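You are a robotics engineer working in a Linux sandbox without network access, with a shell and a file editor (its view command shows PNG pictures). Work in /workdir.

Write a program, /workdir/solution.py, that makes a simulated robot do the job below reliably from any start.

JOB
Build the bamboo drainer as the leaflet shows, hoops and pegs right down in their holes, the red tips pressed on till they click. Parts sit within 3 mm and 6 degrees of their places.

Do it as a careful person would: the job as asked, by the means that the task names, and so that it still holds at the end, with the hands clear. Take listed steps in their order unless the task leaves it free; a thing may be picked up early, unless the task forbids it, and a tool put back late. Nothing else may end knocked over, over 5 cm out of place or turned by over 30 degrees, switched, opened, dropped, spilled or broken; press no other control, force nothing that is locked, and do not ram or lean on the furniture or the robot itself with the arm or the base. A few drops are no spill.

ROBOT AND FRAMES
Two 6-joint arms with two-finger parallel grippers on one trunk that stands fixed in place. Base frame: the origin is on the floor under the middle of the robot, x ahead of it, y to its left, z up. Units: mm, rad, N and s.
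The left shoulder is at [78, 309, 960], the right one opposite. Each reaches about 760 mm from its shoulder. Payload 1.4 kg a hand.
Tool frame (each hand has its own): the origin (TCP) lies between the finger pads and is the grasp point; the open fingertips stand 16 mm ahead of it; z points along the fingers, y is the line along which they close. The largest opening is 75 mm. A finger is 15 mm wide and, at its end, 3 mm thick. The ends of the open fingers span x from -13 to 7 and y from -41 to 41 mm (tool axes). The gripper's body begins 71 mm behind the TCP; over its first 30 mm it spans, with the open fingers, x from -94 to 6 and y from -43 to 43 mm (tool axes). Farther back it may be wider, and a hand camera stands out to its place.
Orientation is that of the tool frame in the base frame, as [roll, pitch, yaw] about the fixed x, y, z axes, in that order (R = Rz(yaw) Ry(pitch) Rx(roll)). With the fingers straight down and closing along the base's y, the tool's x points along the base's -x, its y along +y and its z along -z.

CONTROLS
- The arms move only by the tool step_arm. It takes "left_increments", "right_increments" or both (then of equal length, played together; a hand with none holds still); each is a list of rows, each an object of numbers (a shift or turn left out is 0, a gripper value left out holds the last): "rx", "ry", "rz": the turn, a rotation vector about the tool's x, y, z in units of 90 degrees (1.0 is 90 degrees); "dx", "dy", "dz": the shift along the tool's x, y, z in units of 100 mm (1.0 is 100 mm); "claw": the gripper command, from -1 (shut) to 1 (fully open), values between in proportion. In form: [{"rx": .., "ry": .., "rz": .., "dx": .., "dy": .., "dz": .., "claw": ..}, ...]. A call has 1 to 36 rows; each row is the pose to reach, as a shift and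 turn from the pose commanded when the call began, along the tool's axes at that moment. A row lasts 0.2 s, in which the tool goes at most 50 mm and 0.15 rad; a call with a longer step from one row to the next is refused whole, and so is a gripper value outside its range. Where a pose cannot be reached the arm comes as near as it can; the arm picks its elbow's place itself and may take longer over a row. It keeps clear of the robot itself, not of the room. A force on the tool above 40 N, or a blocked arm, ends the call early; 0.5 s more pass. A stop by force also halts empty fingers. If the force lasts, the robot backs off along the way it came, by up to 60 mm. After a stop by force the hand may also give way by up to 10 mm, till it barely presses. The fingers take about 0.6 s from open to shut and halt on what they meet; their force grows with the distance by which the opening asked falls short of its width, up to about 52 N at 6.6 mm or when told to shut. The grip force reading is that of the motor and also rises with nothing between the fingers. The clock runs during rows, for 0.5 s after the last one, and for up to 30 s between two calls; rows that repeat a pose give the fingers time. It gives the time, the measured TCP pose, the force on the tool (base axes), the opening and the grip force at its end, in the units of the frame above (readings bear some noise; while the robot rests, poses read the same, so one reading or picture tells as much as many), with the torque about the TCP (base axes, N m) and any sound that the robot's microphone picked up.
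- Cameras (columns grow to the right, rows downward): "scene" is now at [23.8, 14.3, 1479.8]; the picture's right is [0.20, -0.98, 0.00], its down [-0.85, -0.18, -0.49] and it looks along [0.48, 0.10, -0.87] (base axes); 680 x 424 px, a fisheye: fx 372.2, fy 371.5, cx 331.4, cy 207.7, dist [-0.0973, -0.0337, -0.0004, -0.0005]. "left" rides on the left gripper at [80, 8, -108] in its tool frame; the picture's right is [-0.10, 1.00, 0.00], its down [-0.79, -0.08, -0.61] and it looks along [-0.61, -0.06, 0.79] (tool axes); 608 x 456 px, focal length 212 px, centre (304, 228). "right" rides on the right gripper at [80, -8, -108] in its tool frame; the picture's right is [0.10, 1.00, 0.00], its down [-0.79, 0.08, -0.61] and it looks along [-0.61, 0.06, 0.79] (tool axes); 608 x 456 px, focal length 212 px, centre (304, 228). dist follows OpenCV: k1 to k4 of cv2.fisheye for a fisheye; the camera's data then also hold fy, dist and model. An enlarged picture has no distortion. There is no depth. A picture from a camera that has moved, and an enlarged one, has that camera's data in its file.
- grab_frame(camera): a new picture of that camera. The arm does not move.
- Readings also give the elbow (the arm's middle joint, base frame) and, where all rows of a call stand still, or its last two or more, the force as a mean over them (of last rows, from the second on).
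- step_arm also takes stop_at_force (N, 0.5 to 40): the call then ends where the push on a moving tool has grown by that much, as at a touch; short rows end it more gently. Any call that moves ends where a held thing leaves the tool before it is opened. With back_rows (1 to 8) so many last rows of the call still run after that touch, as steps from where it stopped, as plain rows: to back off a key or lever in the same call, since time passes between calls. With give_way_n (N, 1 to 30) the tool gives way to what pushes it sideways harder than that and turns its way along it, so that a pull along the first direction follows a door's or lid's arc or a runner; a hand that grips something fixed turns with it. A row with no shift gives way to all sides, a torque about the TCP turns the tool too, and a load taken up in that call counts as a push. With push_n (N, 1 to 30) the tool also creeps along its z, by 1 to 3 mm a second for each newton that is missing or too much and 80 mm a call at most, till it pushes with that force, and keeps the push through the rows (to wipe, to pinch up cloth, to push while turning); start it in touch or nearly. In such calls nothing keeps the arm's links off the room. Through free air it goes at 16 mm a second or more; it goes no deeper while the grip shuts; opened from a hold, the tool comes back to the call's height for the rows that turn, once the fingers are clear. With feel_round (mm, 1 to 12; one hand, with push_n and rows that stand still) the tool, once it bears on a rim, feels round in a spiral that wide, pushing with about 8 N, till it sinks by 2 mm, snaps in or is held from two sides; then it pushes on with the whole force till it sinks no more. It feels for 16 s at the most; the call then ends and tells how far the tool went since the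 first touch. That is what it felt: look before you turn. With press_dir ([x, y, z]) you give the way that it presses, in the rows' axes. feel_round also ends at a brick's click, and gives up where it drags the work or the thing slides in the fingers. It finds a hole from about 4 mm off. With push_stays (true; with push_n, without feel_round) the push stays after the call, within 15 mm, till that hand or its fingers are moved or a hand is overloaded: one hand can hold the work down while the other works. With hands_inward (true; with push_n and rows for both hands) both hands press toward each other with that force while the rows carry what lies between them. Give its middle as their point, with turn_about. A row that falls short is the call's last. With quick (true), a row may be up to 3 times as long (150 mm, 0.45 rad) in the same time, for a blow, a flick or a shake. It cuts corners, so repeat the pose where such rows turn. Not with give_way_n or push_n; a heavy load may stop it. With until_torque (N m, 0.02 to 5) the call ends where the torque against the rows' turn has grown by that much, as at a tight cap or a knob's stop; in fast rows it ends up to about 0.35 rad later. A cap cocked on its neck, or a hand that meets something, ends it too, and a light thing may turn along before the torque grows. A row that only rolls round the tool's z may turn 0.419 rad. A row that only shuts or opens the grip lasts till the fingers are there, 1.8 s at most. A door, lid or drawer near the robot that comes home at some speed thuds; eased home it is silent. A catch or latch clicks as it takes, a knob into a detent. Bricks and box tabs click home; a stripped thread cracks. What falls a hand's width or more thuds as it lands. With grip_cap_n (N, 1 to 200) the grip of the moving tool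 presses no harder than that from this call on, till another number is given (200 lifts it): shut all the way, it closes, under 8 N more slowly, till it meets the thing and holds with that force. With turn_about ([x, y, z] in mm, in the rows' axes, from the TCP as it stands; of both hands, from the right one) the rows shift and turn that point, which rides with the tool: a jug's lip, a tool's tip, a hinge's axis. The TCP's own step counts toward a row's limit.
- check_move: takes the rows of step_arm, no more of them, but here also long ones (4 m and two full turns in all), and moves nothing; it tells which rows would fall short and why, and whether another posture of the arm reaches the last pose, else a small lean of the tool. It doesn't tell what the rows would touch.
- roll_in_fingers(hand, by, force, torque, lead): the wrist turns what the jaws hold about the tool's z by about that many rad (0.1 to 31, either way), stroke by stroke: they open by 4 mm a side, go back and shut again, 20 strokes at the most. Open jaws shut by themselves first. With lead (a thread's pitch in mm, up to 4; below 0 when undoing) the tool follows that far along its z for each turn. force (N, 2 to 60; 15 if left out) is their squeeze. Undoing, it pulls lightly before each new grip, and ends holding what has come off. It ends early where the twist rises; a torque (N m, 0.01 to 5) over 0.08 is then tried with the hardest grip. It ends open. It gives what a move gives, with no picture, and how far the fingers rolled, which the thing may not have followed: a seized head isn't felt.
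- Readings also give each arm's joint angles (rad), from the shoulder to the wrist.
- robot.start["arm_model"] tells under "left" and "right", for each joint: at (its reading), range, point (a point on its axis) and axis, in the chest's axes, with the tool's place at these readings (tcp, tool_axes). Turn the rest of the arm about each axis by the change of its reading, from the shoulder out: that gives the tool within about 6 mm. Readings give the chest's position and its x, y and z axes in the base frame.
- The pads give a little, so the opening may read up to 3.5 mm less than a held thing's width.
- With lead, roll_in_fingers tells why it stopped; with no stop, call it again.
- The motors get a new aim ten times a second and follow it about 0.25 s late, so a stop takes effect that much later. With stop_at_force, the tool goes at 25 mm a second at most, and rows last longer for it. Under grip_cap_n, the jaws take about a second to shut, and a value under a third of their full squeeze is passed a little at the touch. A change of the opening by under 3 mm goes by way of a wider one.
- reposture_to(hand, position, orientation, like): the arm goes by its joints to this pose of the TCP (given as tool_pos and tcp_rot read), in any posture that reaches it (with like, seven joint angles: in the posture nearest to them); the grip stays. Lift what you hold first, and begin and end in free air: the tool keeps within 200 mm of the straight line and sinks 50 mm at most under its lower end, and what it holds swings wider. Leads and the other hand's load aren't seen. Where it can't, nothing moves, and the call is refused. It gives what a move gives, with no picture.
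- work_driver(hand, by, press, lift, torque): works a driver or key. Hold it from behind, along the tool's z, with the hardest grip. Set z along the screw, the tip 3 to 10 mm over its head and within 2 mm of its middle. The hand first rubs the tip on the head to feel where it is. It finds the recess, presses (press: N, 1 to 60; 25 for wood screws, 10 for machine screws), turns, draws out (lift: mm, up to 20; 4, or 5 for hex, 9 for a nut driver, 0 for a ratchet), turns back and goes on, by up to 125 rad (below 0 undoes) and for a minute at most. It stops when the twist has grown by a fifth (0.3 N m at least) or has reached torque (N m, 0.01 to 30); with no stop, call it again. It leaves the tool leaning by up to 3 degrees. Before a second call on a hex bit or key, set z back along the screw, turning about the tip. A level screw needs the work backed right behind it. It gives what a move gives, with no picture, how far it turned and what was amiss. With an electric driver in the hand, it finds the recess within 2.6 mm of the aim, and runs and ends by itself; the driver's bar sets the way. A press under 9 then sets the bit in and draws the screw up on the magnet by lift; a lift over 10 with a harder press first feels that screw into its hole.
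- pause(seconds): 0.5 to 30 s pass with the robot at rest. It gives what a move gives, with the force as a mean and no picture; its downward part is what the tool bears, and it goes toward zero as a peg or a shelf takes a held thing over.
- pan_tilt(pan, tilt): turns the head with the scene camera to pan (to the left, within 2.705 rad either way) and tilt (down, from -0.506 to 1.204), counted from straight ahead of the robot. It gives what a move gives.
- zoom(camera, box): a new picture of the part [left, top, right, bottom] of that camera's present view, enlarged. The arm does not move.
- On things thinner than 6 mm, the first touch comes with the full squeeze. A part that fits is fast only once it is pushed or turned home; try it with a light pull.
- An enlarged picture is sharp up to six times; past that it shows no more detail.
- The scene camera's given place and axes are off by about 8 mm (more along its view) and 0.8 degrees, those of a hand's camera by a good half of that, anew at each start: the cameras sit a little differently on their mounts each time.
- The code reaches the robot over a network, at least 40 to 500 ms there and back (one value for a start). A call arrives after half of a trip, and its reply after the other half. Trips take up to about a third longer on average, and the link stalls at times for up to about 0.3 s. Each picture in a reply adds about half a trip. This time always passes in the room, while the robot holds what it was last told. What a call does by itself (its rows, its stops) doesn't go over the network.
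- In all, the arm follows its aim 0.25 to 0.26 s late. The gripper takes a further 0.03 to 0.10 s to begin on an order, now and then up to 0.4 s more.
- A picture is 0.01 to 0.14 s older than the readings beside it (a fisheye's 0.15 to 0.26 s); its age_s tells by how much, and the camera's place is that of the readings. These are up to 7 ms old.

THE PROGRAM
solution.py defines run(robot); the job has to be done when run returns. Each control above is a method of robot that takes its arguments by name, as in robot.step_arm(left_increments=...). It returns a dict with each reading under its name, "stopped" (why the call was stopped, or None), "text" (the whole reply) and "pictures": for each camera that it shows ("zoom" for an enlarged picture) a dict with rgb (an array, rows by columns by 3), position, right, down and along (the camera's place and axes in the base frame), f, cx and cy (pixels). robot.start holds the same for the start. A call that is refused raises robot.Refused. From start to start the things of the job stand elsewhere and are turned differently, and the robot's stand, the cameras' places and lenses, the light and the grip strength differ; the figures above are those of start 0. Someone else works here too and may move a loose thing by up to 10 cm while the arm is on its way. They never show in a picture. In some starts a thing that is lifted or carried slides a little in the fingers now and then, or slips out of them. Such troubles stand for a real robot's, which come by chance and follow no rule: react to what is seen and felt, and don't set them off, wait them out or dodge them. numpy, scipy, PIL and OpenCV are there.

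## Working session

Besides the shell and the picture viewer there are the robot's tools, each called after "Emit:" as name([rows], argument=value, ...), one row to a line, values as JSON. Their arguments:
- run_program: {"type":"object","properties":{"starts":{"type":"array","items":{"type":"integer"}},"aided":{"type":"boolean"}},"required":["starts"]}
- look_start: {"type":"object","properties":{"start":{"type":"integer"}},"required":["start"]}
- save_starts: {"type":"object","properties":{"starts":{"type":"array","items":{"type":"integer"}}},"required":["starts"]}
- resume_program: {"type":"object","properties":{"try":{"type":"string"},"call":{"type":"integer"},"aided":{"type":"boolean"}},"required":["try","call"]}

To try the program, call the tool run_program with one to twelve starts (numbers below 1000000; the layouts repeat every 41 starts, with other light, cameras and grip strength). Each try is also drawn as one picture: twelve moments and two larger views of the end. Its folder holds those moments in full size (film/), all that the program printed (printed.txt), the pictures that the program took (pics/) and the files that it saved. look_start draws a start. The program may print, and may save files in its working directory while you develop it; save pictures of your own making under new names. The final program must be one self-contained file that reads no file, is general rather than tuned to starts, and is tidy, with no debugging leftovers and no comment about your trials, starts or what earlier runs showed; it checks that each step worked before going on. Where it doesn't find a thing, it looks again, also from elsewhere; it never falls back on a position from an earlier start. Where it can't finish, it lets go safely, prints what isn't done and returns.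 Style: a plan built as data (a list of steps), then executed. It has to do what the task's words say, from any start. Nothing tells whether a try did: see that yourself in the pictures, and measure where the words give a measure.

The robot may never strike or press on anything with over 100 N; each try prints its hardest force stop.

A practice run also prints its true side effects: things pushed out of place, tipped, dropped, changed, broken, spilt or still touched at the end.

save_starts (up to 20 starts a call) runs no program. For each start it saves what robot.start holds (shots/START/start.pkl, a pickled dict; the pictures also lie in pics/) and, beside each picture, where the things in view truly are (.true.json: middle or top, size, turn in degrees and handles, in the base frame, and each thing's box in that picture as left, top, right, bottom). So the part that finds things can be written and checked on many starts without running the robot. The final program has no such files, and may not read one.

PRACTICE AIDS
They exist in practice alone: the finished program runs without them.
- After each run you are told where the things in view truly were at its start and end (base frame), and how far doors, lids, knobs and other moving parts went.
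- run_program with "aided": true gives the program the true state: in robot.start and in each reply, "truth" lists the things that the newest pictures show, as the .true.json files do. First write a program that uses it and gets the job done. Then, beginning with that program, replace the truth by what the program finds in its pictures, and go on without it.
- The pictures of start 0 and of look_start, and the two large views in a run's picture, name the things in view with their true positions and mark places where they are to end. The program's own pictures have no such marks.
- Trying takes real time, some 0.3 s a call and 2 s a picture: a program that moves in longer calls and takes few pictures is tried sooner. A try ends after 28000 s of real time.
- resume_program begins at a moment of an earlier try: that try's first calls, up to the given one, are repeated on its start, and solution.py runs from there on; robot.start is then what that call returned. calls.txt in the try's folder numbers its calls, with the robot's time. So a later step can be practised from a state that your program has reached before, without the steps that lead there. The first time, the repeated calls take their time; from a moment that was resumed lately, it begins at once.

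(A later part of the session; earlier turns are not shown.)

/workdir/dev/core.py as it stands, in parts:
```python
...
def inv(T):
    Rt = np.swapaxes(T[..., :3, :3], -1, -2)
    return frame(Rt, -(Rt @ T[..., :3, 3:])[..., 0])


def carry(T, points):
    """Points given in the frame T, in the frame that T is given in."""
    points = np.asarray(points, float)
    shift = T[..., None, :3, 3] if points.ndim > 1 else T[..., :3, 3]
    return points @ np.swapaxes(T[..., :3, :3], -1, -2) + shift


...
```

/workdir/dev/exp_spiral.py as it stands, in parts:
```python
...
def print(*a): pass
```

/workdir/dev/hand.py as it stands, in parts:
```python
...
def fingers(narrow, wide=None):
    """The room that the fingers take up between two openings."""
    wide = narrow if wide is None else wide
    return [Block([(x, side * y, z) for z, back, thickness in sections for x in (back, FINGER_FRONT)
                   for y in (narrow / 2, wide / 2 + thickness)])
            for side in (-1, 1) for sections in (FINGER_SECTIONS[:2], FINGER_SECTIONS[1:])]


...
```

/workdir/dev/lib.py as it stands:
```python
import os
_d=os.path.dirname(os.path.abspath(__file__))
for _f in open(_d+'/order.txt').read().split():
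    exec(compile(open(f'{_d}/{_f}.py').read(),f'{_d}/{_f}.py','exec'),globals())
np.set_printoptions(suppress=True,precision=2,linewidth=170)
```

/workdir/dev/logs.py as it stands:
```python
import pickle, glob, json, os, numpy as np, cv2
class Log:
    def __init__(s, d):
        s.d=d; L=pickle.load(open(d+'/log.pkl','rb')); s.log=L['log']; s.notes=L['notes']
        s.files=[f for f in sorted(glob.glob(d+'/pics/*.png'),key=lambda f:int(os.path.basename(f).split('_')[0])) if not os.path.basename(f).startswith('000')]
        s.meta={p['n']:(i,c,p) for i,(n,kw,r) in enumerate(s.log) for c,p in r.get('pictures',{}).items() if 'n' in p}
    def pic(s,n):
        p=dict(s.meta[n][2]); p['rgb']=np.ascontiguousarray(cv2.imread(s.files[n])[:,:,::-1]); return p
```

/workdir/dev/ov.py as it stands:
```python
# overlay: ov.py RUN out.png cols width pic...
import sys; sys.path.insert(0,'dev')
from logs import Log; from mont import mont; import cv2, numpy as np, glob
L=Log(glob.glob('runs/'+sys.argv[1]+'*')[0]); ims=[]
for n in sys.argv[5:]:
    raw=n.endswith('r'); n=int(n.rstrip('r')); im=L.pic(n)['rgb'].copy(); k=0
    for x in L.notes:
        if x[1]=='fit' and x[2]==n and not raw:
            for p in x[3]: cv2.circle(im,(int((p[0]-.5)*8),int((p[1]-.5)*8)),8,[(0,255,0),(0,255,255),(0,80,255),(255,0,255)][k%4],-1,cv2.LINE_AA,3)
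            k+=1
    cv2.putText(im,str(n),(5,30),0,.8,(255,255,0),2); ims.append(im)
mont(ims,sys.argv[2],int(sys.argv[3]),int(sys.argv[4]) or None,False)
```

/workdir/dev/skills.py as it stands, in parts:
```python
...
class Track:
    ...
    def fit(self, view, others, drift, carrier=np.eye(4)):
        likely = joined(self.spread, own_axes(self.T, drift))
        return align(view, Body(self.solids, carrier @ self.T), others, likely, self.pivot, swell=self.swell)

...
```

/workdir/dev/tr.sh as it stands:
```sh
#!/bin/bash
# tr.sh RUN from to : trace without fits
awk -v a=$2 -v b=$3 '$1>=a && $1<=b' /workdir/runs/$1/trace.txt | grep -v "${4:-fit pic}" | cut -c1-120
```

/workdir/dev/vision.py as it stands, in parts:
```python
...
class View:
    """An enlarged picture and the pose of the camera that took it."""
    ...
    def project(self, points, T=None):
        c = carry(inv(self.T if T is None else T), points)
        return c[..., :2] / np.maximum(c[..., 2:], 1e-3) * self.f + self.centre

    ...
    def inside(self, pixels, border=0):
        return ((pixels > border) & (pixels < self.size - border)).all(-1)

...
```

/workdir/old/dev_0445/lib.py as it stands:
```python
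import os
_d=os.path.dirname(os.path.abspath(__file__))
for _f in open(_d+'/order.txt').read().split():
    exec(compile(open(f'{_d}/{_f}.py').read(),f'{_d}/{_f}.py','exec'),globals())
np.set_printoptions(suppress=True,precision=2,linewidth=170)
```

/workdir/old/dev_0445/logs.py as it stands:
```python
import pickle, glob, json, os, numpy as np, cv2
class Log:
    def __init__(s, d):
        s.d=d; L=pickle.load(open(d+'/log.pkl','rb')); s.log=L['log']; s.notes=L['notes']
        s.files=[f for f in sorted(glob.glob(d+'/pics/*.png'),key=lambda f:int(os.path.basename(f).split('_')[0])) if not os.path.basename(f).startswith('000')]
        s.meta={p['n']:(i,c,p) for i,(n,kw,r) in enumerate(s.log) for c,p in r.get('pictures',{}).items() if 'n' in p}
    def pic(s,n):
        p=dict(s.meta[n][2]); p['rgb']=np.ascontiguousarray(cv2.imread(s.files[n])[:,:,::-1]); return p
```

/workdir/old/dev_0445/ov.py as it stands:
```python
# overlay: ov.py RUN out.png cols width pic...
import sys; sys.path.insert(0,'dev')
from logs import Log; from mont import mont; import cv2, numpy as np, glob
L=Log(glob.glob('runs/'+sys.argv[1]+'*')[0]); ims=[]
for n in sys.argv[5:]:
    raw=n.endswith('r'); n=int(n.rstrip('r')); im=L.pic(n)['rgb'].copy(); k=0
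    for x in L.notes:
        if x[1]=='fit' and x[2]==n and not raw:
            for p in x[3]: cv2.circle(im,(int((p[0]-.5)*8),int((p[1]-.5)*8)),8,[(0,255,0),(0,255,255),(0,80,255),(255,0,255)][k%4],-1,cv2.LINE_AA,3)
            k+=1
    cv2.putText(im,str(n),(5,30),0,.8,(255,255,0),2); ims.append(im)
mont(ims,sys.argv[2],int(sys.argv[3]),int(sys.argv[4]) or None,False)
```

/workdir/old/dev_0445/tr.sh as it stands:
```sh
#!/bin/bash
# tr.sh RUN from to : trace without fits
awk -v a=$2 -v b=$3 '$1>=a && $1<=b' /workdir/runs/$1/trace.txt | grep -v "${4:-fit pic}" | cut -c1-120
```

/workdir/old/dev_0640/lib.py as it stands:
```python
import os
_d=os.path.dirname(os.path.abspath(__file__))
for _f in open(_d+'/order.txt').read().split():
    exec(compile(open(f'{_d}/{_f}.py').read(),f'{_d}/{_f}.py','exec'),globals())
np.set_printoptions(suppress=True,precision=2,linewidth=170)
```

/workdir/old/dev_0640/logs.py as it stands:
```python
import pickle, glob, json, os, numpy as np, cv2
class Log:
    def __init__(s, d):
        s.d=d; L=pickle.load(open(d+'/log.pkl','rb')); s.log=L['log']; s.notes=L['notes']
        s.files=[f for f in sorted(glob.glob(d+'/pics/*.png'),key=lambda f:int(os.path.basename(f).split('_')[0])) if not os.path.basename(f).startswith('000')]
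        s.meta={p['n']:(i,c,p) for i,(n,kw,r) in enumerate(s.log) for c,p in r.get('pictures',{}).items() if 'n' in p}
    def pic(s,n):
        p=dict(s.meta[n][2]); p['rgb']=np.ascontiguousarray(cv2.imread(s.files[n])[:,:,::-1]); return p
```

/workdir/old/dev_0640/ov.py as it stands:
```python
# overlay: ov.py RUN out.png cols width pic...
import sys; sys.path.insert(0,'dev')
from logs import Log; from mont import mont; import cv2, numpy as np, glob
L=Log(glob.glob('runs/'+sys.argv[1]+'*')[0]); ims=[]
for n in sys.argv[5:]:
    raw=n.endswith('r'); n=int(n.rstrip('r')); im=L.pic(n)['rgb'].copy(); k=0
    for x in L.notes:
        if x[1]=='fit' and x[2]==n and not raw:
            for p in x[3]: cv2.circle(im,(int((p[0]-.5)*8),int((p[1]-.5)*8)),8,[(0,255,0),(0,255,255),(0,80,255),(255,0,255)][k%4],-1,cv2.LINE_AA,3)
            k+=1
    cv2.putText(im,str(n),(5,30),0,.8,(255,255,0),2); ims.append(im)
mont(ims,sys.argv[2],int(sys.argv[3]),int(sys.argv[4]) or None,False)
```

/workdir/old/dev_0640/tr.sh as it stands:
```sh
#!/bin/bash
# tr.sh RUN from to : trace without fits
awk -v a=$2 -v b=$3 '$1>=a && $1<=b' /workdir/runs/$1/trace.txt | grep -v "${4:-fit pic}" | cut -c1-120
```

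```bash
cd /workdir; python3 dev/ov.py 027_start13 /tmp/o.png 3 600 154 155 155r 160 161 161r; cat dev/vision.py
```

```text
# ---------------------------------------------------------------- pictures

FAINT_EDGE = 0.015     # change of brightness per pixel, as a share, that counts as half an edge
EDGE_SAMPLES = 40      # how many edge points count as independent
MOST_ZOOM = 5.5


class View:
    """An enlarged picture and the pose of the camera that took it."""

    def __init__(self, picture, T):
        self.rgb, self.T = picture['rgb'], T
        self.f, self.centre = picture['f'], np.array([picture['cx'], picture['cy']])
        self.size = np.array(self.rgb.shape[1::-1])
        r, g, b = cv2.split(cv2.GaussianBlur(self.rgb.astype(np.float32), (0, 0), 0.7))
        self.tones = np.dstack([(r + g + b) / 3, r - g, g - b])

    def project(self, points, T=None):
        c = carry(inv(self.T if T is None else T), points)
        return c[..., :2] / np.maximum(c[..., 2:], 1e-3) * self.f + self.centre

    def on_level(self, pixels, z):
        """Where the pixels' rays meet the level z."""
        rays = np.c_[(pixels - self.centre) / self.f, np.ones(len(pixels))] @ self.T[:3, :3].T
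        return self.T[:3, 3] + rays * (z - self.T[2, 3]) / np.minimum(rays[:, 2:], -1e-6)

    def inside(self, pixels, border=0):
        return ((pixels > border) & (pixels < self.size - border)).all(-1)

    def outline(self, body, others=(), apart=7.0):
        """The body's edge points that show in the picture: points, pixels, picture normals, swelling."""
        eye = self.T[:3, 3]
        points, tangents, swelling = body.edges(eye, apart * np.linalg.norm(body.T[:3, 3] - eye) / self.f)
        pixels = self.project(points)
        keep = self.inside(pixels, 5) & (np.abs((unit(points - eye) * tangents).sum(1)) < 0.985)
        keep[keep] = ~hidden([body, *others], eye, points[keep])
        points, pixels = points[keep], pixels[keep]
        along = unit(self.project(points + 0.05 * tangents[keep]) - pixels)
        return points, pixels, along[:, ::-1] * [1, -1], swelling[keep]

    def covered(self, bodies):
        """A mask of the pixels that the bodies' rods take up."""
        mask = np.zeros(self.rgb.shape[:2], np.uint8)
        for body in bodies:
            for solid in body.solids:
                pixels = self.project(Body([solid], body.T).edges(self.T[:3, 3], 3.0)[0])
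                if solid.reach < 100 and len(pixels):
                    cv2.fillConvexPoly(mask, cv2.convexHull(pixels.astype(np.int32)), 1)
        return cv2.dilate(mask, np.ones((5, 5), np.uint8)) > 0

    def crossings(self, pixels, normals, reach):
        """The edges that cross each normal within reach: offsets (px) and weights, n by k."""
        offsets = np.arange(-reach - 3, reach + 4, dtype=np.float32)
        line = pixels[:, None] + offsets[:, None] * normals[:, None] - 0.5
        tones = 0.0
        for aside in (-3.0, -1.5, 0.0, 1.5, 3.0):
            spot = (line + aside * normals[:, None, ::-1] * [1, -1]).astype(np.float32)
            tones = tones + cv2.remap(self.tones, spot, None, cv2.INTER_LINEAR, borderMode=cv2.BORDER_REPLICATE) / 5
        slope = np.linalg.norm(tones[:, 2:] - tones[:, :-2], axis=2) / 2
        before, here, after = slope[:, :-2], slope[:, 1:-1], slope[:, 2:]
        peak = (here > before) & (here >= after)
        weight = peak * here ** 2 / (here ** 2 + (FAINT_EDGE * (tones[:, 2:-2, 0] + 12.0)) ** 2)
        place = offsets[2:-2] + 0.5 * (after - before) / np.maximum(2 * here - before - after, 1e-9) * peak
        best = np.argsort(-weight, axis=1)[:, :2 + reach // 4]
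        return np.take_along_axis(place, best, 1), np.take_along_axis(weight, best, 1)

    def leverage(self, points, normals, pivot):
        """How far each edge point moves along its normal (px) for a nudge about the pivot."""
        c = carry(inv(self.T), points)
        pull = np.c_[normals, -(normals * c[:, :2]).sum(1) / c[:, 2]] * self.f / c[:, 2:] @ self.T[:3, :3].T
        return np.c_[pull, np.cross(points - pivot, pull)]


def told_pose(picture):
    u, _, v = np.linalg.svd(np.array([picture['right'], picture['down'], picture['along']]).T)
    return frame(u @ v, picture['position'])


def enlarged(robot, camera, pixels, whole, shape):
    """A picture of the part of the camera's view that holds the pixels; shape is its size at no zoom."""
    whole, shape = np.array(whole, float), np.array(shape, float)
    low, high = np.clip(pixels.min(0), 0, whole), np.clip(pixels.max(0), 0, whole)
    size = shape * np.clip(((high - low) / shape).max(), 1 / MOST_ZOOM, (whole / shape).min())
    corner = np.clip((low + high - size) / 2, 0, whole - size)
    return robot.zoom(camera=camera, box=[int(round(v)) for v in (*corner, *(corner + size))])['pictures']['zoom']


def doubt(shift, turn):
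    """The likely nudges of a pose, as columns: so many mm along and degrees about its axes."""
    return np.diag(np.r_[np.broadcast_to(shift, 3), np.radians(np.broadcast_to(turn, 3))])


def own_axes(T, likely):
    """Likely nudges that are given in the outer axes, in those of T."""
    return np.kron(np.eye(2), T[:3, :3].T) @ likely


def joined(*doubts):
    u, s, _ = np.linalg.svd(np.hstack(doubts))
    return u * s


Fit = namedtuple('Fit', 'T support count spread')


def align(view, body, others, likely, pivot=(0, 0, 0), tries=150, swell=0.08):
    """The pose near the body's at which its edges lie best on those in the picture.

    likely: the likely nudges about the pivot, both in the body's frame; others may hide it; its rods may
    look thicker or thinner by swell.  Gives the pose, the share of edge points that lie on an edge, their
    number, and the nudges that are still likely."""
    axes = np.kron(np.eye(2), body.T[:3, :3])
    centre = frame(None, carry(body.T, pivot))
    state, chance = np.zeros(7), np.random.default_rng(0)

    def posed():
        return nudged(centre, axes @ likely @ state[:6]) @ inv(centre) @ body.T

    for play, count in ((1e3, tries), (3.0, tries // 2), (1e-3, 0), (1e-3, 0)):
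        points, pixels, normals, swelling = view.outline(body.at(posed()), others)
        if len(points) < 8:
            return Fit(body.T, 0.0, len(points), likely)
        J = view.leverage(points, normals, carry(posed(), pivot))
        J = np.c_[J @ axes @ likely, swell * (J[:, :3] * swelling).sum(1)]
        scatter = np.linalg.cholesky(np.linalg.inv(J.T @ J / (len(J) * play ** 2) + np.eye(7)))
        typical = np.percentile(np.linalg.norm(J @ scatter, axis=1), 80)
        offsets, weights = view.crossings(pixels + state[6] * J[:, 6:] * normals, normals,
                                          int(np.clip(3 * typical + 4, 4, 70)))
        steps = np.vstack([np.zeros(7), 1.2 * chance.normal(size=(count, 7)) @ scatter.T])
        worth = min(1.0, EDGE_SAMPLES / len(J))
        for width in np.geomspace(max(typical / 3, 1.5), 1.2, 8):
            merit = weights * np.exp(-0.5 * ((offsets - (steps @ J.T)[..., None]) / width) ** 2)
            targets, merit = offsets[np.arange(len(J)), merit.argmax(2)], merit.max(2)
            rating = worth * merit.sum(1) - 0.25 * ((state + steps) ** 2).sum(1)
            firmness = 2 * worth * merit / width ** 2
            H = (firmness[:, None] * J.T) @ J + np.eye(7)
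            steps = np.linalg.solve(H, ((firmness * targets) @ J - state)[..., None])[..., 0]
            best = np.argsort(-rating)[:max(1, int(len(steps) * 0.7))]
            steps = steps[best]
        state = state + steps[0]
    spread = likely @ np.linalg.cholesky(np.linalg.inv(H[best[0]])[:6, :6])
    return Fit(posed(), merit[best[0]].mean(), len(J), spread)


def dark_spots(view):
    """The middles and areas (px) of small dark spots on bright wood."""
    red = view.rgb[:, :, 0].astype(np.float32)
    ground = cv2.morphologyEx(red, cv2.MORPH_CLOSE, np.ones((51, 51), np.uint8))
    count, labels, stats, _ = cv2.connectedComponentsWithStats((red < 0.6 * ground).astype(np.uint8))
    spots = []
    for i, (x, y, w, h, area) in enumerate(stats):
        if area < 8 or max(w, h) > 50 or min(x, y) < 5 or x + w > view.size[0] - 5 or y + h > view.size[1] - 5:
            continue
        patch = np.s_[y - 5:y + h + 5, x - 5:x + w + 5]
        away = cv2.distanceTransform((labels[patch] != i).astype(np.uint8), cv2.DIST_L2, 3)
        wood = view.rgb[patch][(away > 2.5) & (away <= 5)].astype(float)
        r, g, b = np.median(wood, 0)
        if r > 1.15 * b and g > 0.55 * r and wood[:, 0].std() < 0.1 * r and red[patch][away == 0].min() < 0.7 * r:
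            share = np.clip((1 - red[patch] / r) * 2 - 0.3, 0, 1) * (away <= 2.5)
            rows, columns = np.indices(share.shape)
            spots.append([(columns * share).sum() / share.sum() + x - 4.5,
                          (rows * share).sum() / share.sum() + y - 4.5, share.sum()])
    return np.array(spots).reshape(-1, 3)
```

View /tmp/o.png

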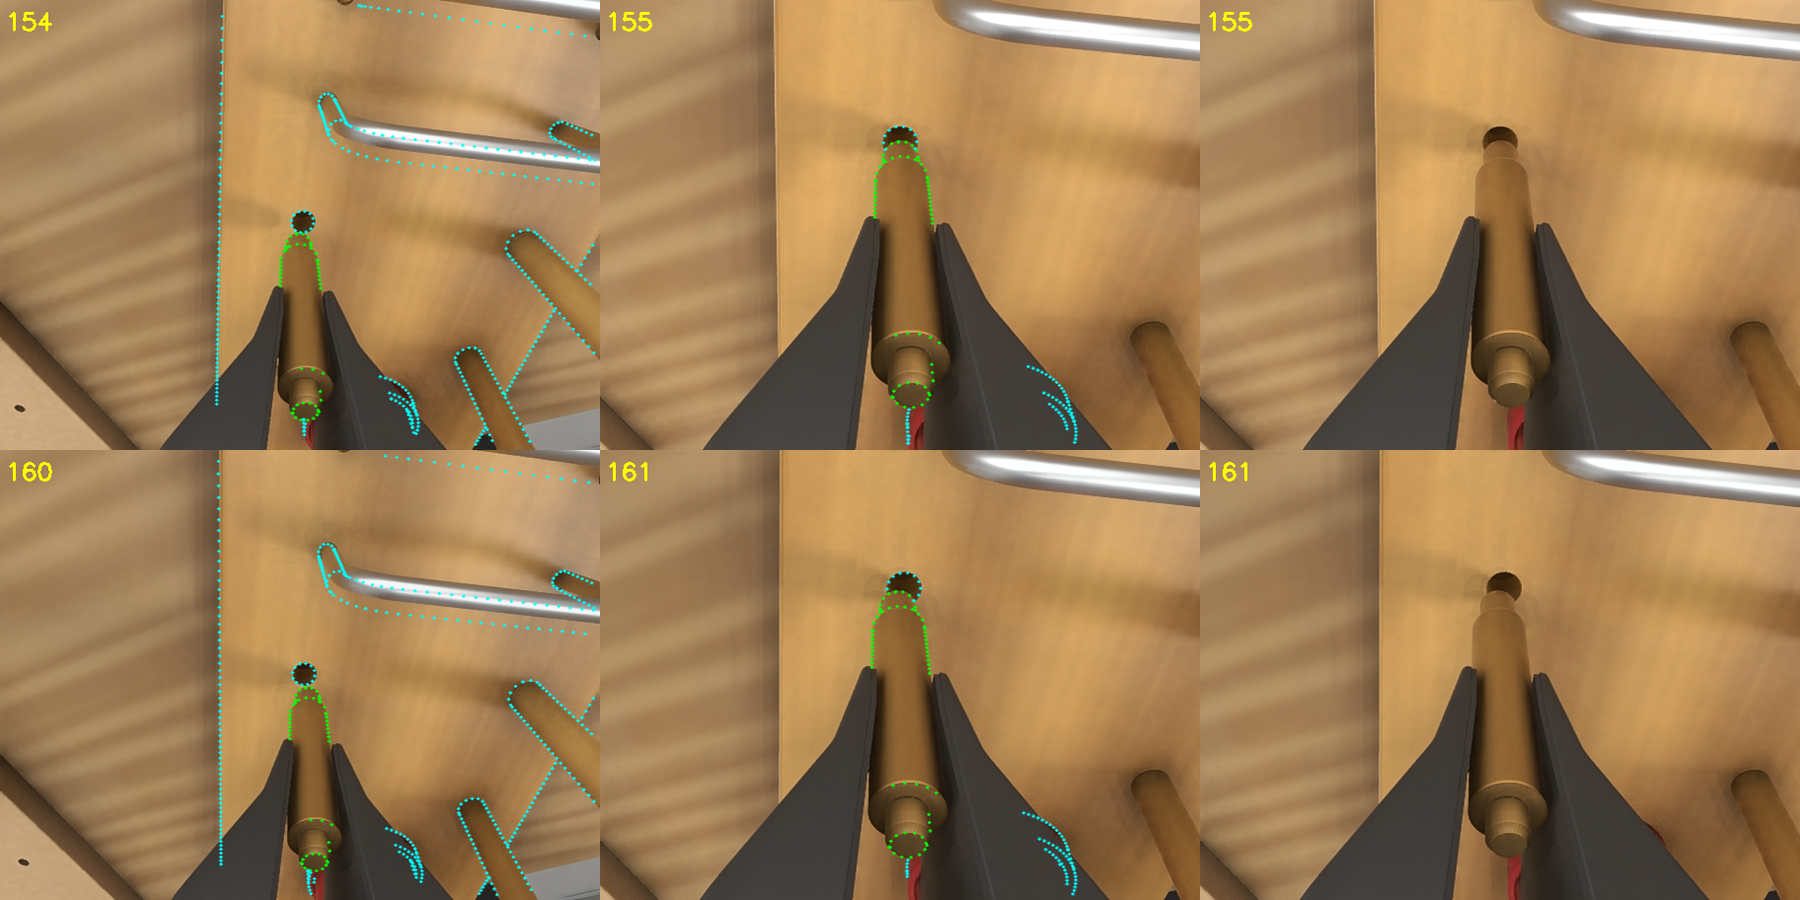

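```bash
cd /workdir; cat dev/solids.py | sed -n 1,200p; cat dev/ov.py; cat > dev/fov.py <<'E'
import sys; sys.path.insert(0,'/workdir/dev')
from lib import *
from logs import Log
L=Log('/workdir/runs/'+sys.argv[1]); out=[]
for n in map(int,sys.argv[3:]):
    ctx=[x for x in L.notes if x[1]=='ctx' and x[2]==n][0]; fit=[x for x in L.notes if x[1]=='fit' and x[2]==n][0]
    v=View(L.pic(n),fit[7]); tool,op=ctx[4],ctx[5]
    im=v.rgb[:,:,::-1].copy(); im=np.clip(im*1.5,0,255).astype(np.uint8)
    for b in fingers(op-np.clip(op-8,-0.8,4),op+1):
        px=v.project(carry(tool,b.corners)); cv2.polylines(im,[cv2.convexHull(px.astype(np.int32))],True,(0,255,0),1)
    out.append(im)
cv2.imwrite(sys.argv[2],np.hstack(out))
E
python3 dev/fov.py 027_start13 /tmp/o.png 148 153 155
```

```text
# ---------------------------------------------------------------- solids

def span(low, high, start, pace):
    """The stretch of t over which start + t * pace lies between low and high."""
    pace = np.where(np.abs(pace) < 1e-9, 1e-9, pace)
    a, b = (low - start) / pace, (high - start) / pace
    return np.minimum(a, b), np.maximum(a, b)


def spaced(length, step):
    count = max(1, int(round(length / step)))
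    return (np.arange(count) + 0.5) / count


class Rod:
    """A round rod or tube from a to b; rims names the ends ('a', 'b') that show an edge.
    At a bend, the rims show only where they are part of the outline."""
    swells = np.array([1.0, 1.0, 0.0])

    def __init__(self, a, b, radius, bore=0.0, rims='', radius_b=None, bend=False):
        a, b = np.asarray(a, float), np.asarray(b, float)
        z = unit(b - a)
        x = unit(np.cross([0.3, 0.9, 0.1], z))
        self.T = frame(np.array([x, np.cross(z, x), z]).T, a)
        self.length, self.bore, self.rims, self.bend = np.linalg.norm(b - a), bore, rims, bend
        self.radii = (radius, radius if radius_b is None else radius_b)
        self.middle, self.reach = (a + b) / 2, np.hypot(self.length / 2, max(self.radii))

    def distance(self, p):
        out = np.hypot(p[..., 0], p[..., 1])
        out = np.maximum(out - max(self.radii), self.bore - out if self.bore else -np.inf)
        along = np.abs(p[..., 2] - self.length / 2) - self.length / 2
        return np.hypot(np.maximum(out, 0), np.maximum(along, 0)) + np.minimum(np.maximum(out, along), 0)

    def balls(self):
        """Balls (x, y, z, radius) that stand in for it."""
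        radius = max(self.radii)
        if self.bore:
            angle, z = np.meshgrid(2 * np.pi * spaced(2 * np.pi * radius, 8), np.linspace(0, self.length, 6))
            return np.stack([radius * np.cos(angle), radius * np.sin(angle), z, 0 * z + 1], -1).reshape(-1, 4)
        inset = min(0.6 * radius, self.length / 2)
        z = np.linspace(inset, self.length - inset, 1 + int(np.ceil((self.length - 2 * inset) / max(radius, 6))))
        return np.c_[0 * z, 0 * z, z, 0 * z + radius]

    def hides(self, eye, p, skin):
        d = p - eye

        def within(radius):
            a, b = (d[:, :2] ** 2).sum(1) + 1e-12, d[:, :2] @ eye[:2]
            root = np.sqrt(np.maximum(b * b - a * (eye[:2] @ eye[:2] - radius ** 2), 0))
            return (-b - root) / a, (-b + root) / a

        first, last = span(skin, self.length - skin, eye[2], d[:, 2])
        enter, leave = within(min(self.radii) - skin)
        first, last = np.maximum(np.maximum(first, enter), 0), np.minimum(np.minimum(last, leave), 1)
        if not self.bore:
            return first < last
        enter, leave = within(self.bore + skin)
        return (first < last) & ((first < enter) | (last > leave))

    def edges(self, eye, step):
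        """Points and tangents of its outline and rims as seen from the eye."""
        points, tangents = [], []
        t = spaced(self.length, step)
        radius = self.radii[0] + t * (self.radii[1] - self.radii[0])
        slope = (self.radii[1] - self.radii[0]) / self.length
        away = np.hypot(eye[0], eye[1])
        for side in (-1, 1):
            cosine = np.clip((self.radii[0] + slope * eye[2]) / max(away, 1e-6), -1, 1)
            if abs(cosine) < 0.95 and self.length > 0.1:
                angle = np.arctan2(eye[1], eye[0]) + side * np.arccos(cosine)
                out = np.array([np.cos(angle), np.sin(angle), 0.0])
                points.append(radius[:, None] * out + np.outer(t * self.length, UP))
                tangents.append(np.tile(unit(UP + slope * out), (len(t), 1)))
        for end in self.rims:
            for r in filter(lambda r: r > 1, (self.radii[end == 'b'], self.bore)):
                angle = 2 * np.pi * spaced(max(2 * np.pi * r, 12 * step), step)
                if self.bend and abs(unit(eye)[2]) < 0.978:
                    continue
                c, s = np.cos(angle), np.sin(angle)
                points.append(np.c_[r * c, r * s, np.full_like(c, self.length * (end == 'b'))])
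                tangents.append(np.c_[-s, c, 0 * c])
        return np.vstack(points + [np.zeros((0, 3))]), np.vstack(tangents + [np.zeros((0, 3))])


class Block:
    """The convex hull of some corners; lines are the pairs of points between which it shows edges."""
    swells = np.zeros(3)

    def __init__(self, corners, lines=()):
        self.corners = corners = np.asarray(corners, float)
        self.T = np.eye(4)
        self.faces = np.unique(ConvexHull(corners).equations.round(6), axis=0)
        self.lines = np.asarray(lines, float)
        self.middle = (corners.min(0) + corners.max(0)) / 2
        self.reach = np.linalg.norm(corners - self.middle, axis=1).max()

    def distance(self, p):
        return (p @ self.faces[:, :3].T + self.faces[:, 3]).max(-1)

    def balls(self):
        points = np.vstack([self.corners, self.edges(None, 8.0)[0]])
        return np.c_[points, np.zeros(len(points))]

    def hides(self, eye, p, skin):
        first, last = span(-1e7, -skin, self.faces[:, :3] @ eye + self.faces[:, 3], (p - eye) @ self.faces[:, :3].T)
        return np.maximum(first.max(1), 0) < np.minimum(last.min(1), 1)

    def edges(self, eye, step):
        points, tangents = [np.zeros((0, 3))], [np.zeros((0, 3))]
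        for a, b in self.lines:
            t = spaced(np.linalg.norm(b - a), step)
            points.append(a + np.outer(t, b - a))
            tangents.append(np.tile(unit(b - a), (len(t), 1)))
        return np.vstack(points), np.vstack(tangents)


def box(xs, ys, zs, shown='top'):
    """A box; shown is 'top' for the edges of its top face, 'all' or None."""
    corners = np.array([[x, y, z] for x in xs for y in ys for z in zs], float)
    lines = [(a, b) for i, a in enumerate(corners) for b in corners[:i] if (a != b).sum() == 1
             and (shown == 'all' or shown == 'top' and a[2] == b[2] == zs[1])]
    return Block(corners, lines)


def placed(solids, T):
    """The solids of a frame T, in the frame that T is given in."""
    solids = [copy(solid) for solid in solids]
    for solid in solids:
        solid.T, solid.middle = T @ solid.T, carry(T, solid.middle)
    return solids


class Body:
    """Solids that keep together, at a pose."""

    def __init__(self, solids, T):
        self.solids, self.T = solids, T

    def at(self, T):
        return Body(self.solids, T)

    def balls(self):
        found = [(self.T @ solid.T, solid.balls()) for solid in self.solids]
        return np.vstack([np.c_[carry(T, balls[:, :3]), balls[:, 3]] for T, balls in found])

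    def edges(self, eye, step):
        """Edge points as seen from the eye, their tangents, and the way they go if the body is thicker."""
        found = []
        for solid in self.solids:
            T = self.T @ solid.T
            p, t = solid.edges(carry(inv(T), eye), step)
            found.append([carry(T, p), t @ T[:3, :3].T, unit(p * solid.swells) @ T[:3, :3].T])
        return [np.vstack(each) for each in zip(*found)]


def hidden(bodies, eye, points, skin=0.15):
    """Which points the bodies hide from the eye."""
    out = np.zeros(len(points), bool)
    rays = unit(points - eye)
    for body in bodies:
        for solid in body.solids:
            middle = carry(body.T, solid.middle) - eye
            near = np.flatnonzero(~out & (middle @ middle - np.maximum(rays @ middle, 0) ** 2 < solid.reach ** 2))
            if len(near):
                back = inv(body.T @ solid.T)
                out[near] = solid.hides(carry(back, eye), carry(back, points[near]), skin)
    return out


def clearance(solids, poses, balls, enough=20.0):
    """For each pose of the solids, their least distance to the balls, up to enough."""
    points = carry(inv(poses), balls[:, :3])
    best = np.full(points.shape[:2], enough)
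    for solid in solids:
        near = ((points - solid.middle) ** 2).sum(-1) < (solid.reach + enough + balls[:, 3]) ** 2
        distance = solid.distance(carry(inv(solid.T), points[near])) - balls[np.nonzero(near)[1], 3]
        best[near] = np.minimum(best[near], distance)
    return best.min(1)


def lowest(solids, poses):
    """For each pose of the solids, the height of their lowest point."""
    balls = Body(solids, np.eye(4)).balls()
    return (carry(poses, balls[:, :3])[..., 2] - balls[:, 3]).min(-1)


def highest(bodies):
    balls = np.vstack([body.balls() for body in bodies])
    return (balls[:, 2] + balls[:, 3]).max()
# overlay: ov.py RUN out.png cols width pic...
import sys; sys.path.insert(0,'dev')
from logs import Log; from mont import mont; import cv2, numpy as np, glob
L=Log(glob.glob('runs/'+sys.argv[1]+'*')[0]); ims=[]
for n in sys.argv[5:]:
    raw=n.endswith('r'); n=int(n.rstrip('r')); im=L.pic(n)['rgb'].copy(); k=0
    for x in L.notes:
        if x[1]=='fit' and x[2]==n and not raw:
            for p in x[3]: cv2.circle(im,(int((p[0]-.5)*8),int((p[1]-.5)*8)),8,[(0,255,0),(0,255,255),(0,80,255),(255,0,255)][k%4],-1,cv2.LINE_AA,3)
            k+=1
    cv2.putText(im,str(n),(5,30),0,.8,(255,255,0),2); ims.append(im)
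mont(ims,sys.argv[2],int(sys.argv[3]),int(sys.argv[4]) or None,False)
```

View /tmp/o.png

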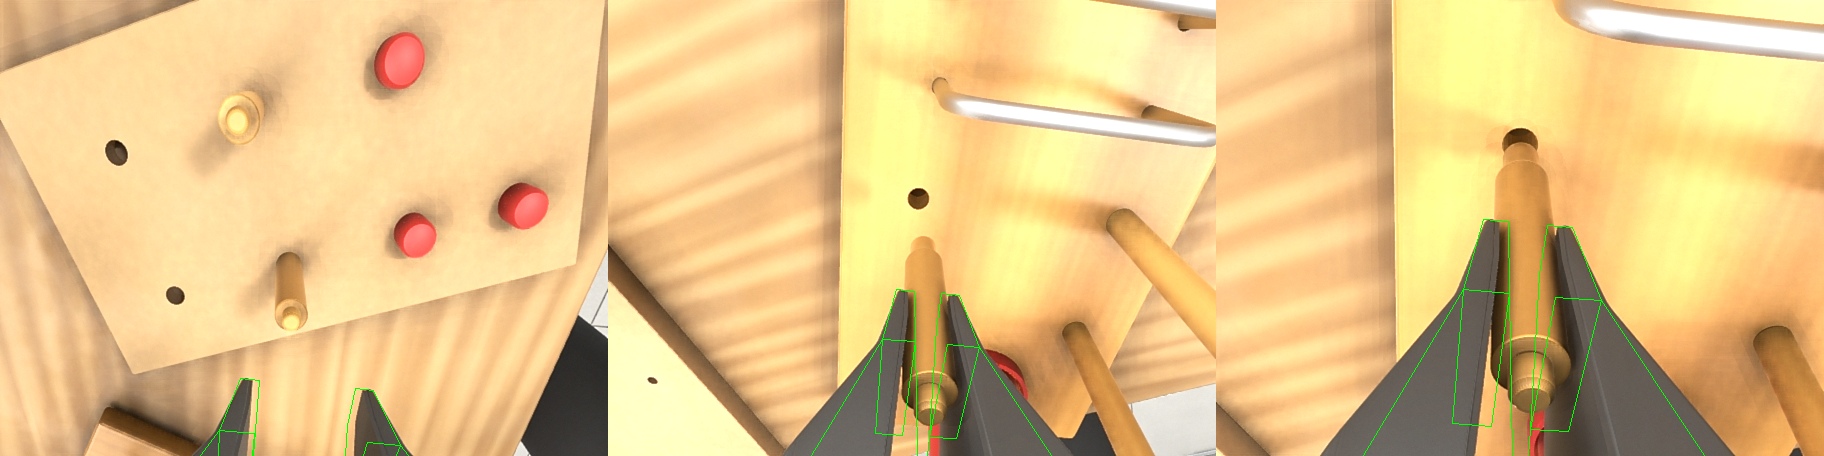

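```bash
cd /workdir; cat > /tmp/f.py <<'E'
import sys; sys.path.insert(0,'/workdir/dev')
from lib import *
from logs import Log
for run,n in (('027_start13',153),('027_start13',152),('027_start13',155)):
    L=Log('/workdir/runs/'+run)
    ctx=[x for x in L.notes if x[1]=='ctx' and x[2]==n][0]; fit=[x for x in L.notes if x[1]=='fit' and x[2]==n][0]
    v=View(L.pic(n),fit[7]); tool,op=ctx[4],ctx[5]
    g=v.rgb.astype(int); dark=(np.abs(g[...,0]-g[...,2])<22)&(g.max(2)<110)
    C=inv(tool)@v.T
    for side in (-1,1):
        o=[]
        for z in range(14,-75,-6):
            ys=np.arange(op/2+1,70,0.25)
            px=v.project(carry(tool,np.c_[0*ys+6.5,side*ys,0*ys+z])).astype(int)
            ok=v.inside(px,1)
            d=np.array([dark[p[1],p[0]] if k else True for p,k in zip(px,ok)])
            i=np.flatnonzero(~d&(ys>op/2+2))
            o.append('%d:%.1f'%(z,ys[i[0]]-op/2) if len(i) and ok[0] else '')
        print(n,side,' '.join(o))
E
python3 /tmp/f.py
```

```text
153 -1 14:2.8 8:4.0 2:5.3 -4:6.3 -10:7.3 -16:9.5 -22:12.0 -28:14.5 -34:2.3 -40:2.3 -46:2.3    
153 1 14:2.8 8:4.0 2:5.0 -4:6.3 -10:7.3 -16:9.2 -22:12.2 -28:14.5 -34:17.0 -40:19.2     
152 -1 14:2.8 8:4.0 2:5.3 -4:6.3 -10:7.3 -16:9.5 -22:12.2 -28:14.8 -34:17.2 -40:2.3 -46:2.3    
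152 1 14:3.0 8:4.0 2:5.0 -4:6.0 -10:7.0 -16:9.2 -22:14.8 -28:14.5 -34:44.0 -40:43.2     
155 -1 14:2.8 8:3.8 2:5.0 -4:6.3 -10:7.5 -16:9.5 -22:12.2 -28:14.8 -34:2.3 -40:2.3 -46:2.3    
155 1 14:2.5 8:3.8 2:5.0 -4:6.3 -10:7.3 -16:9.5 -22:11.8 -28:14.5 -34:17.2 -40:19.5     
```

View /workdir/start0/pics/000_scene.png

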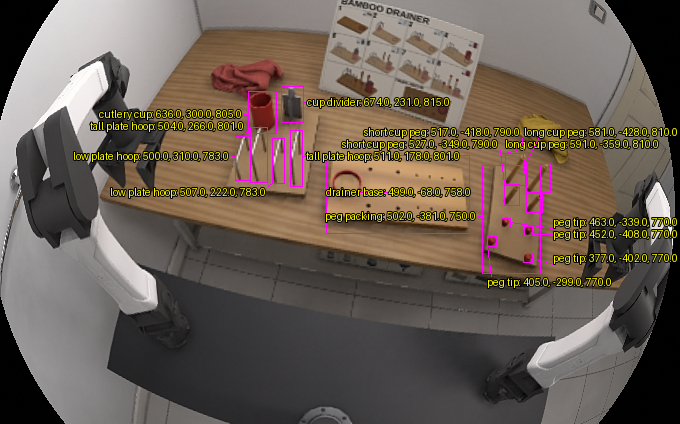

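```bash
cd /workdir; cat > dev/seen.py <<'E'
# SEEN height against the truth
import sys,re,glob,collections; sys.path.insert(0,'/workdir/dev')
from logs import Log; import numpy as np
Z={'tall hoop':('tall plate hoop',805),'low hoop':('low plate hoop',787),'cup':('cutlery cup',810),'divider':('cup divider',824),'long peg':('long cup peg',814),'short peg':('short cup peg',794)}
R=collections.defaultdict(list)
for a in sys.argv[1:]:
  for d in sorted(glob.glob('/workdir/runs/'+a+'*')):
    L=Log(d); held=True
    for l in open(d+'/trace.txt'):
        w=l.split()
        if 'TAKE' in l: held=True
        elif ' FIT' in l: onbase='base' in l
        elif ' enter' in l: lean=w[3]; held=True
        elif 'opening' in l: held=float(w[4])>5
        elif 'SEEN' in l and 'None' not in l and onbase:
            k=l.split('SEEN')[1].split('[')[0].strip(); v=[float(x) for x in re.findall(r'-?\d+\.\d',l)]
            i=int(w[0]); t=next(r['truth'] for _,_,r in L.log[:i][::-1] if 'truth' in r)
            b=next(r for _,_,rr in L.log for r in rr.get('truth',[]) if r['name']=='drainer base')
            m=[x['centre'][2]-Z[k][1] for x in t if x['name']==Z[k][0] and np.linalg.norm(np.subtract(x['centre'],b['centre'])[:2])<160]
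            if m: R[k,held].append((v[2],max(m),lean,d[-6:],i))
for k,v in sorted(R.items()):
    e=np.array([x[0]-x[1] for x in v]); print(k,len(v),'mean %.1f sd %.1f'%(e.mean(),e.std()),'| odd:',[x for x in v if abs(x[0]-x[1])>1.45 or x[1]>0])
E
python3 dev/seen.py 026 027
```

```text
('cup', False) 12 mean -0.2 sd 0.6 | odd: [(-1.9, 0.0, '11', 'tart12', 329)]
('cup', True) 13 mean 0.0 sd 0.5 | odd: [(-1.5, 0.0, '11', 'tart12', 326), (0.6, 1.0, '30', 'start1', 315), (4.2, 4.0, '39', 'tart11', 318), (2.1, 2.0, '39', 'tart11', 328), (1.5, 1.0, '41', 'tart14', 304)]
('divider', False) 12 mean 0.2 sd 0.4 | odd: []
('divider', True) 10 mean 0.2 sd 0.4 | odd: [(0.7, 1.0, '30', 'start6', 344)]
('long peg', False) 24 mean -0.5 sd 0.7 | odd: [(-1.5, 0.0, '21', 'tart12', 509), (-1.5, 0.0, '10', 'tart13', 419)]
('long peg', True) 24 mean -2.0 sd 0.6 | odd: [(-0.3, 1.0, '39', 'tart10', 383), (-1.3, 1.0, '30', 'tart10', 426), (-0.9, 1.0, '21', 'tart12', 460), (-1.1, 1.0, '21', 'tart12', 506), (-1.1, 1.0, '35', 'start1', 413), (-0.8, 1.0, '25', 'start1', 460), (-0.4, 1.0, '38', 'tart11', 433), (-0.8, 1.0, '37', 'tart11', 488), (-0.9, 1.0, '10', 'tart13', 416), (-0.8, 1.0, '29', 'tart14', 404), (0.8, 1.0, '31', 'tart14', 443), (-1.4, 1.0, '20', 'tart15', 430), (-1.4, 1.0, '24', 'tart15', 471), (-2.5, 1.0, '11', 'tart17', 512), (-1.1, 1.0, '21', 'tart17', 558), (-0.6, 1.0, '25', 'tart18', 432), (-2.1, 1.0, '4', 'tart18', 477), (-0.3, 1.0, '25', 'tart19', 447), (-0.9, 1.0, '25', 'tart19', 487), (-1.6, 1.0, '11', 'start2', 421), (-1.1, 1.0, '10', 'start2', 462), (-1.3, 1.0, '32', 'start6', 403), (-1.3, 1.0, '26', 'start6', 446)]
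('low hoop', False) 24 mean 0.2 sd 0.3 | odd: []
('low hoop', True) 25 mean -0.5 sd 0.6 | odd: [(0.4, 1.0, '11', 'tart10', 203), (2.3, 1.0, '18', 'tart10', 248), (0.6, 1.0, '40', 'tart12', 281), (0.6, 1.0, '22', 'start1', 212), (0.3, 1.0, '22', 'start1', 258), (0.4, 1.0, '12', 'tart11', 270), (0.5, 1.0, '13', 'tart13', 290), (0.8, 1.0, '46', 'tart14', 220), (0.7, 1.0, '38', 'tart14', 267), (0.5, 1.0, '36', 'tart15', 222), (0.0, 1.0, '32', 'tart15', 267), (0.5, 1.0, '28', 'tart17', 218), (0.6, 1.0, '32', 'tart17', 354), (0.8, 1.0, '33', 'tart18', 228), (0.6, 1.0, '37', 'tart18', 300), (0.6, 1.0, '24', 'tart19', 261), (0.1, 1.0, '17', 'tart19', 311), (-0.2, 1.0, '17', 'start2', 281), (0.0, 1.0, '22', 'start6', 207), (-1.3, 1.0, '16', 'start6', 246)]
('short peg', False) 22 mean -0.1 sd 0.8 | odd: [(2.0, 0.0, '5', 'tart11', 581)]
('short peg', True) 35 mean -0.6 sd 1.3 | odd: [(1.5, 1.0, '11', 'tart10', 474), (1.4, 1.0, '11', 'tart10', 486), (-1.3, 1.0, '1', 'tart10', 560), (0.3, 1.0, '37', 'tart12', 579), (-1.0, 1.0, '31', 'tart12', 625), (0.7, 1.0, '42', 'start1', 520), (0.5, 1.0, '20', 'start1', 559), (-0.7, 1.0, '31', 'tart11', 533), (-0.2, 1.0, '5', 'tart11', 578), (-1.0, 1.0, '47', 'tart14', 515), (2.0, 3.0, '44', 'tart14', 579), (2.9, 4.0, '44', 'tart14', 589), (3.2, 3.0, '42', 'tart14', 610), (1.8, 2.0, '42', 'tart14', 622), (2.7, 2.0, '43', 'tart14', 646), (5.6, 5.0, '43', 'tart14', 658), (3.1, 2.0, '44', 'tart14', 741), (3.9, 3.0, '44', 'tart14', 753), (3.2, 2.0, '45', 'tart14', 778), (4.7, 3.0, '45', 'tart14', 788), (4.1, 3.0, '44', 'tart14', 831), (3.8, 2.0, '44', 'tart14', 841), (-0.9, 1.0, '45', 'tart14', 871), (0.4, 1.0, '5', 'tart15', 516), (-1.7, 1.0, '15', 'tart15', 557), (0.1, 1.0, '6', 'tart17', 600), (-0.5, 1.0, '10', 'tart17', 639), (-0.1, 1.0, '6', 'tart18',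 525), (-1.9, 1.0, '1', 'tart18', 574), (-0.3, 1.0, '37', 'tart19', 535), (0.7, 1.0, '25', 'tart19', 581), (1.0, 1.0, '5', 'start2', 533), (-0.5, 1.0, '5', 'start2', 580), (-2.2, 1.0, '10', 'start6', 496), (-0.9, 1.0, '0', 'start6', 538)]
('tall hoop', False) 24 mean -0.6 sd 0.6 | odd: [(-2.2, 0.0, '24', 'start2', 184), (-2.6, 0.0, '14', 'start6', 122)]
('tall hoop', True) 25 mean -0.4 sd 0.7 | odd: [(1.3, 2.0, '60', 'tart12', 141), (0.2, 1.0, '18', 'start1', 123), (1.3, 1.0, '7', 'tart11', 188), (0.0, 1.0, '58', 'tart14', 126), (0.2, 1.0, '42', 'tart15', 176), (-1.9, 0.0, '21', 'tart17', 124), (1.5, 0.0, '18', 'tart17', 166), (-0.1, 1.0, '16', 'start6', 161)]
```

```bash
cd /workdir; bash dev/tr.sh 027_start14 522 625 'fit pic\|slack'
```

```text
522 TAKE short peg [522 -321 800] lean 40 right 
528   settle True [-0.7 0.6 1.2][0.0 -0.0 0.3]
530   settle True [-0.4 0.5 -0.4][-0.3 -0.5 -0.2]
531   opening 12.6 grip 53.7
534 FIT [4.7 -47.9 -16.0] base [0.0 0.0 1.0]
537   SLID [3.7 3.2 -0.2][-1.3 2.0 -0.0] sup 0.88
537   look  ERR [2.6 1.0 -0.4] tilt true 5 mine 2
539   look  ERR [2.8 1.8 -0.0] tilt true 3 mine 0
541   look  ERR [3.0 1.6 -0.2] tilt true 3 mine 0
541  enter lean 44 [-0.4 2.5 39.3][0.1 -0.2 0.2]
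543   settle True [0.2 -0.3 -0.2][-0.5 -0.1 -0.5]
544   look [-0.5 -1.1 22.2][-0.6 0.1 -0.5] ERR [2.3 0.6 0.7] tilt true 3 mine 1
548   settle False [-1.3 -0.1 -1.9][-0.0 -0.1 -0.9]
551   wriggle [6.5 3.6 15.9][0.7 -1.1 0.1] F [-2 -1 2]
551   corr [-0.6 -0.6 0.6] bias [0.0 0.0 0.0]
552   bear 0.0 [6.3 3.9 15.7][0.7 -1.3 0.0] F [3 2 4]
553   bear 3.0 [5.9 3.1 14.8][0.6 -1.3 -0.0] F [-2 -0 5]
554   bear 0.0 [5.7 4.5 16.8][0.7 -1.2 0.1] F [2 1 0]
555   bear 0.0 [6.3 2.6 15.8][0.7 -1.1 0.0] F [1 1 2]
556   bear 0.0 [5.6 4.0 16.6][0.7 -1.3 0.1] F [6 3 1]
557   bear 3.0 [5.1 2.4 15.3][0.5 -1.1 0.1] F [3 2 4]
558   bear 3.0 [4.3 1.6 14.7][0.3 -0.8 0.1] F [-1 -1 3]
559   bear 0.0 [3.9 2.9 16.7][0.5 -0.9 0.2] F [5 3 4]
560   go [3.6 3.7 16.7][0.4 -0.8 0.2] F [1 1 -2]
560  enter lean 44 [3.6 3.7 16.7][0.4 -0.8 0.2]
562   settle True [0.1 0.5 2.0][-0.4 0.5 -0.0]
563   look [1.3 0.1 24.4][-0.4 0.5 -0.0] ERR [1.8 1.2 0.5] tilt true 2 mine 1
567   settle False [-5.4 -2.5 -2.8][-0.7 1.2 0.1]
570   wriggle [-0.5 0.5 10.2][0.0 0.3 -0.1] F [3 0 0]
570   corr [0.0 0.0 -0.0] bias [-0.6 -0.6 0.6]
571   bear 0.0 [-0.1 -0.3 9.5][-0.0 0.3 -0.1] F [1 1 1]
572   bear 3.0 [-0.7 -0.7 3.3][0.1 0.1 -0.1] F [-6 -2 2]
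573   bear 3.0 [-0.4 -0.1 -1.5][0.1 0.1 -0.1] F [0 1 2]
574   bear 3.0 [-0.2 -0.3 -2.4][0.1 0.1 -0.1] F [2 1 5]
575   bear 6.0 [-1.0 0.2 -3.6][-0.1 0.1 -0.0] F [1 0 8]
576   bear 6.0 [-0.7 -0.0 -3.5][0.0 0.0 -0.0] F [4 1 8]
577   bear 0.0 [-0.0 1.4 1.6][0.0 0.0 -0.0] F [5 2 -1]
578   settle True [0.2 0.6 0.4][-0.1 -0.0 -0.1]
579   look [1.7 1.0 1.4][-0.1 -0.1 -0.2] ERR [2.9 1.8 0.5] tilt true 3 mine 1
579  SEEN short peg [0.3 -0.2 2.0][0.9 -1.2 0.0]
580   bear 0.0 [0.6 1.6 0.5][-0.2 -0.2 -0.1] F [3 2 1]
581   bear 3.0 [0.9 -0.6 -1.6][-0.1 -0.3 -0.3] F [4 3 4]
582   bear 3.0 [0.6 -0.3 -1.8][-0.1 -0.3 -0.1] F [-2 -1 3]
583   bear 6.0 [0.2 -1.2 -3.0][-0.2 -0.2 -0.3] F [-4 -1 5]
584   bear 6.0 [0.1 -0.8 -3.0][-0.2 -0.2 -0.2] F [-1 -0 6]
585   !! ['stopped in row 4 (right hand): the arm was blocked; the commanded pose is now the measured one'] stopped in r
585  retreat Trouble: stopped in row 4 (right hand): the arm was blocked
586   bear 0.0 [1.6 0.6 2.3][0.0 -0.3 -0.2] F [-3 -0 -2]
588   settle True [0.9 0.7 1.5][0.1 -0.2 -0.1]
589   look [1.8 1.2 2.0][-0.0 -0.3 -0.2] ERR [2.9 1.9 0.1] tilt true 3 mine 0
589  SEEN short peg [0.0 -0.4 2.9][-1.8 1.7 -0.0]
590   go [-4.3 -2.0 23.4][-0.6 0.9 -0.2] F [0 0 -2]
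590  enter lean 42 [-4.3 -2.0 23.4][-0.6 0.9 -0.2]
593   settle True [-0.5 0.6 1.9][0.0 -0.1 -0.0]
594   look [-0.8 -0.5 24.4][-0.1 0.0 -0.1] ERR [2.3 1.3 0.5] tilt true 3 mine 1
597   settle True [0.1 0.5 0.3][0.3 -0.4 -0.1]
600   wriggle [-0.2 0.2 4.6][-0.2 0.5 -0.1] F [-0 -1 -1]
600   corr [0.0 0.0 -0.0] bias [-0.6 -0.6 0.6]
601   bear 0.0 [0.3 1.1 1.6][0.0 0.1 -0.0] F [7 3 1]
602   bear 0.0 [-0.3 1.3 -0.9][0.0 0.1 -0.0] F [0 0 2]
603   bear 0.0 [0.4 0.3 -1.1][0.0 0.1 -0.1] F [-0 -0 2]
604   bear 3.0 [-0.2 -0.2 -2.2][-0.2 0.1 -0.2] F [-1 -1 5]
605   bear 3.0 [-0.2 -0.2 -2.0][-0.1 0.1 -0.1] F [-0 1 5]
606   bear 6.0 [-1.5 0.7 -3.0][-0.1 0.1 0.0] F [-3 -2 10]
607   bear 6.0 [-0.7 -0.7 -3.3][-0.1 0.1 -0.1] F [-2 -1 9]
608   bear 0.0 [-0.4 2.4 0.8][0.3 -0.1 0.2] F [0 -0 -0]
609   settle True [0.7 0.1 1.7][0.1 -0.1 -0.1]
610   look [0.9 -1.8 2.6][0.1 -0.1 -0.1] ERR [1.1 -1.2 1.7] tilt true 3 mine 1
610  SEEN short peg [1.0 -1.4 3.2][1.3 -1.0 -0.0]
611   bear 0.0 [-0.5 0.4 3.2][0.1 -0.2 0.1] F [0 -1 0]
612   bear 3.0 [-0.8 -1.4 1.9][-0.3 -0.1 -0.1] F [2 1 2]
613   bear 3.0 [-0.4 -1.9 -0.1][-0.2 0.0 -0.1] F [-6 -2 3]
614   bear 3.0 [-0.6 -1.4 0.0][-0.2 0.0 -0.1] F [-2 -1 4]
615   bear 6.0 [-1.1 -2.5 -1.4][-0.5 0.3 -0.2] F [-3 -2 7]
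616   bear 6.0 [-1.1 -2.7 -1.5][-0.4 0.4 -0.3] F [-2 -1 8]
617   bear 9.0 [-2.2 -1.4 -2.1][-0.6 0.4 -0.1] F [2 0 10]
618   bear 12.0 [-2.4 -2.5 -3.4][-0.6 0.4 -0.2] F [1 -0 16]
619   bear 12.0 [-2.6 -2.3 -3.6][-0.6 0.4 -0.1] F [-0 -0 15]
620   !! ['stopped in row 4 (right hand): the arm was blocked; the commanded pose is now the measured one'] stopped in r
620  retreat Trouble: stopped in row 4 (right hand): the arm was blocked
621   bear 0.0 [-0.3 -0.4 2.3][-0.0 0.0 -0.0] F [-3 -2 -1]
621   settle True [-0.2 -0.4 1.0][-0.0 0.0 -0.0]
622   look [1.5 -1.2 1.2][0.1 -0.1 -0.0] ERR [1.8 -0.6 1.3] tilt true 3 mine 1
622  SEEN short peg [1.2 -1.3 1.8][0.6 -0.3 -0.0]
623   go [-0.4 -2.3 21.5][-0.1 0.2 -0.0] F [0 -0 -2]
623  enter lean 43 [-0.4 -2.3 21.5][-0.1 0.2 -0.0]
```

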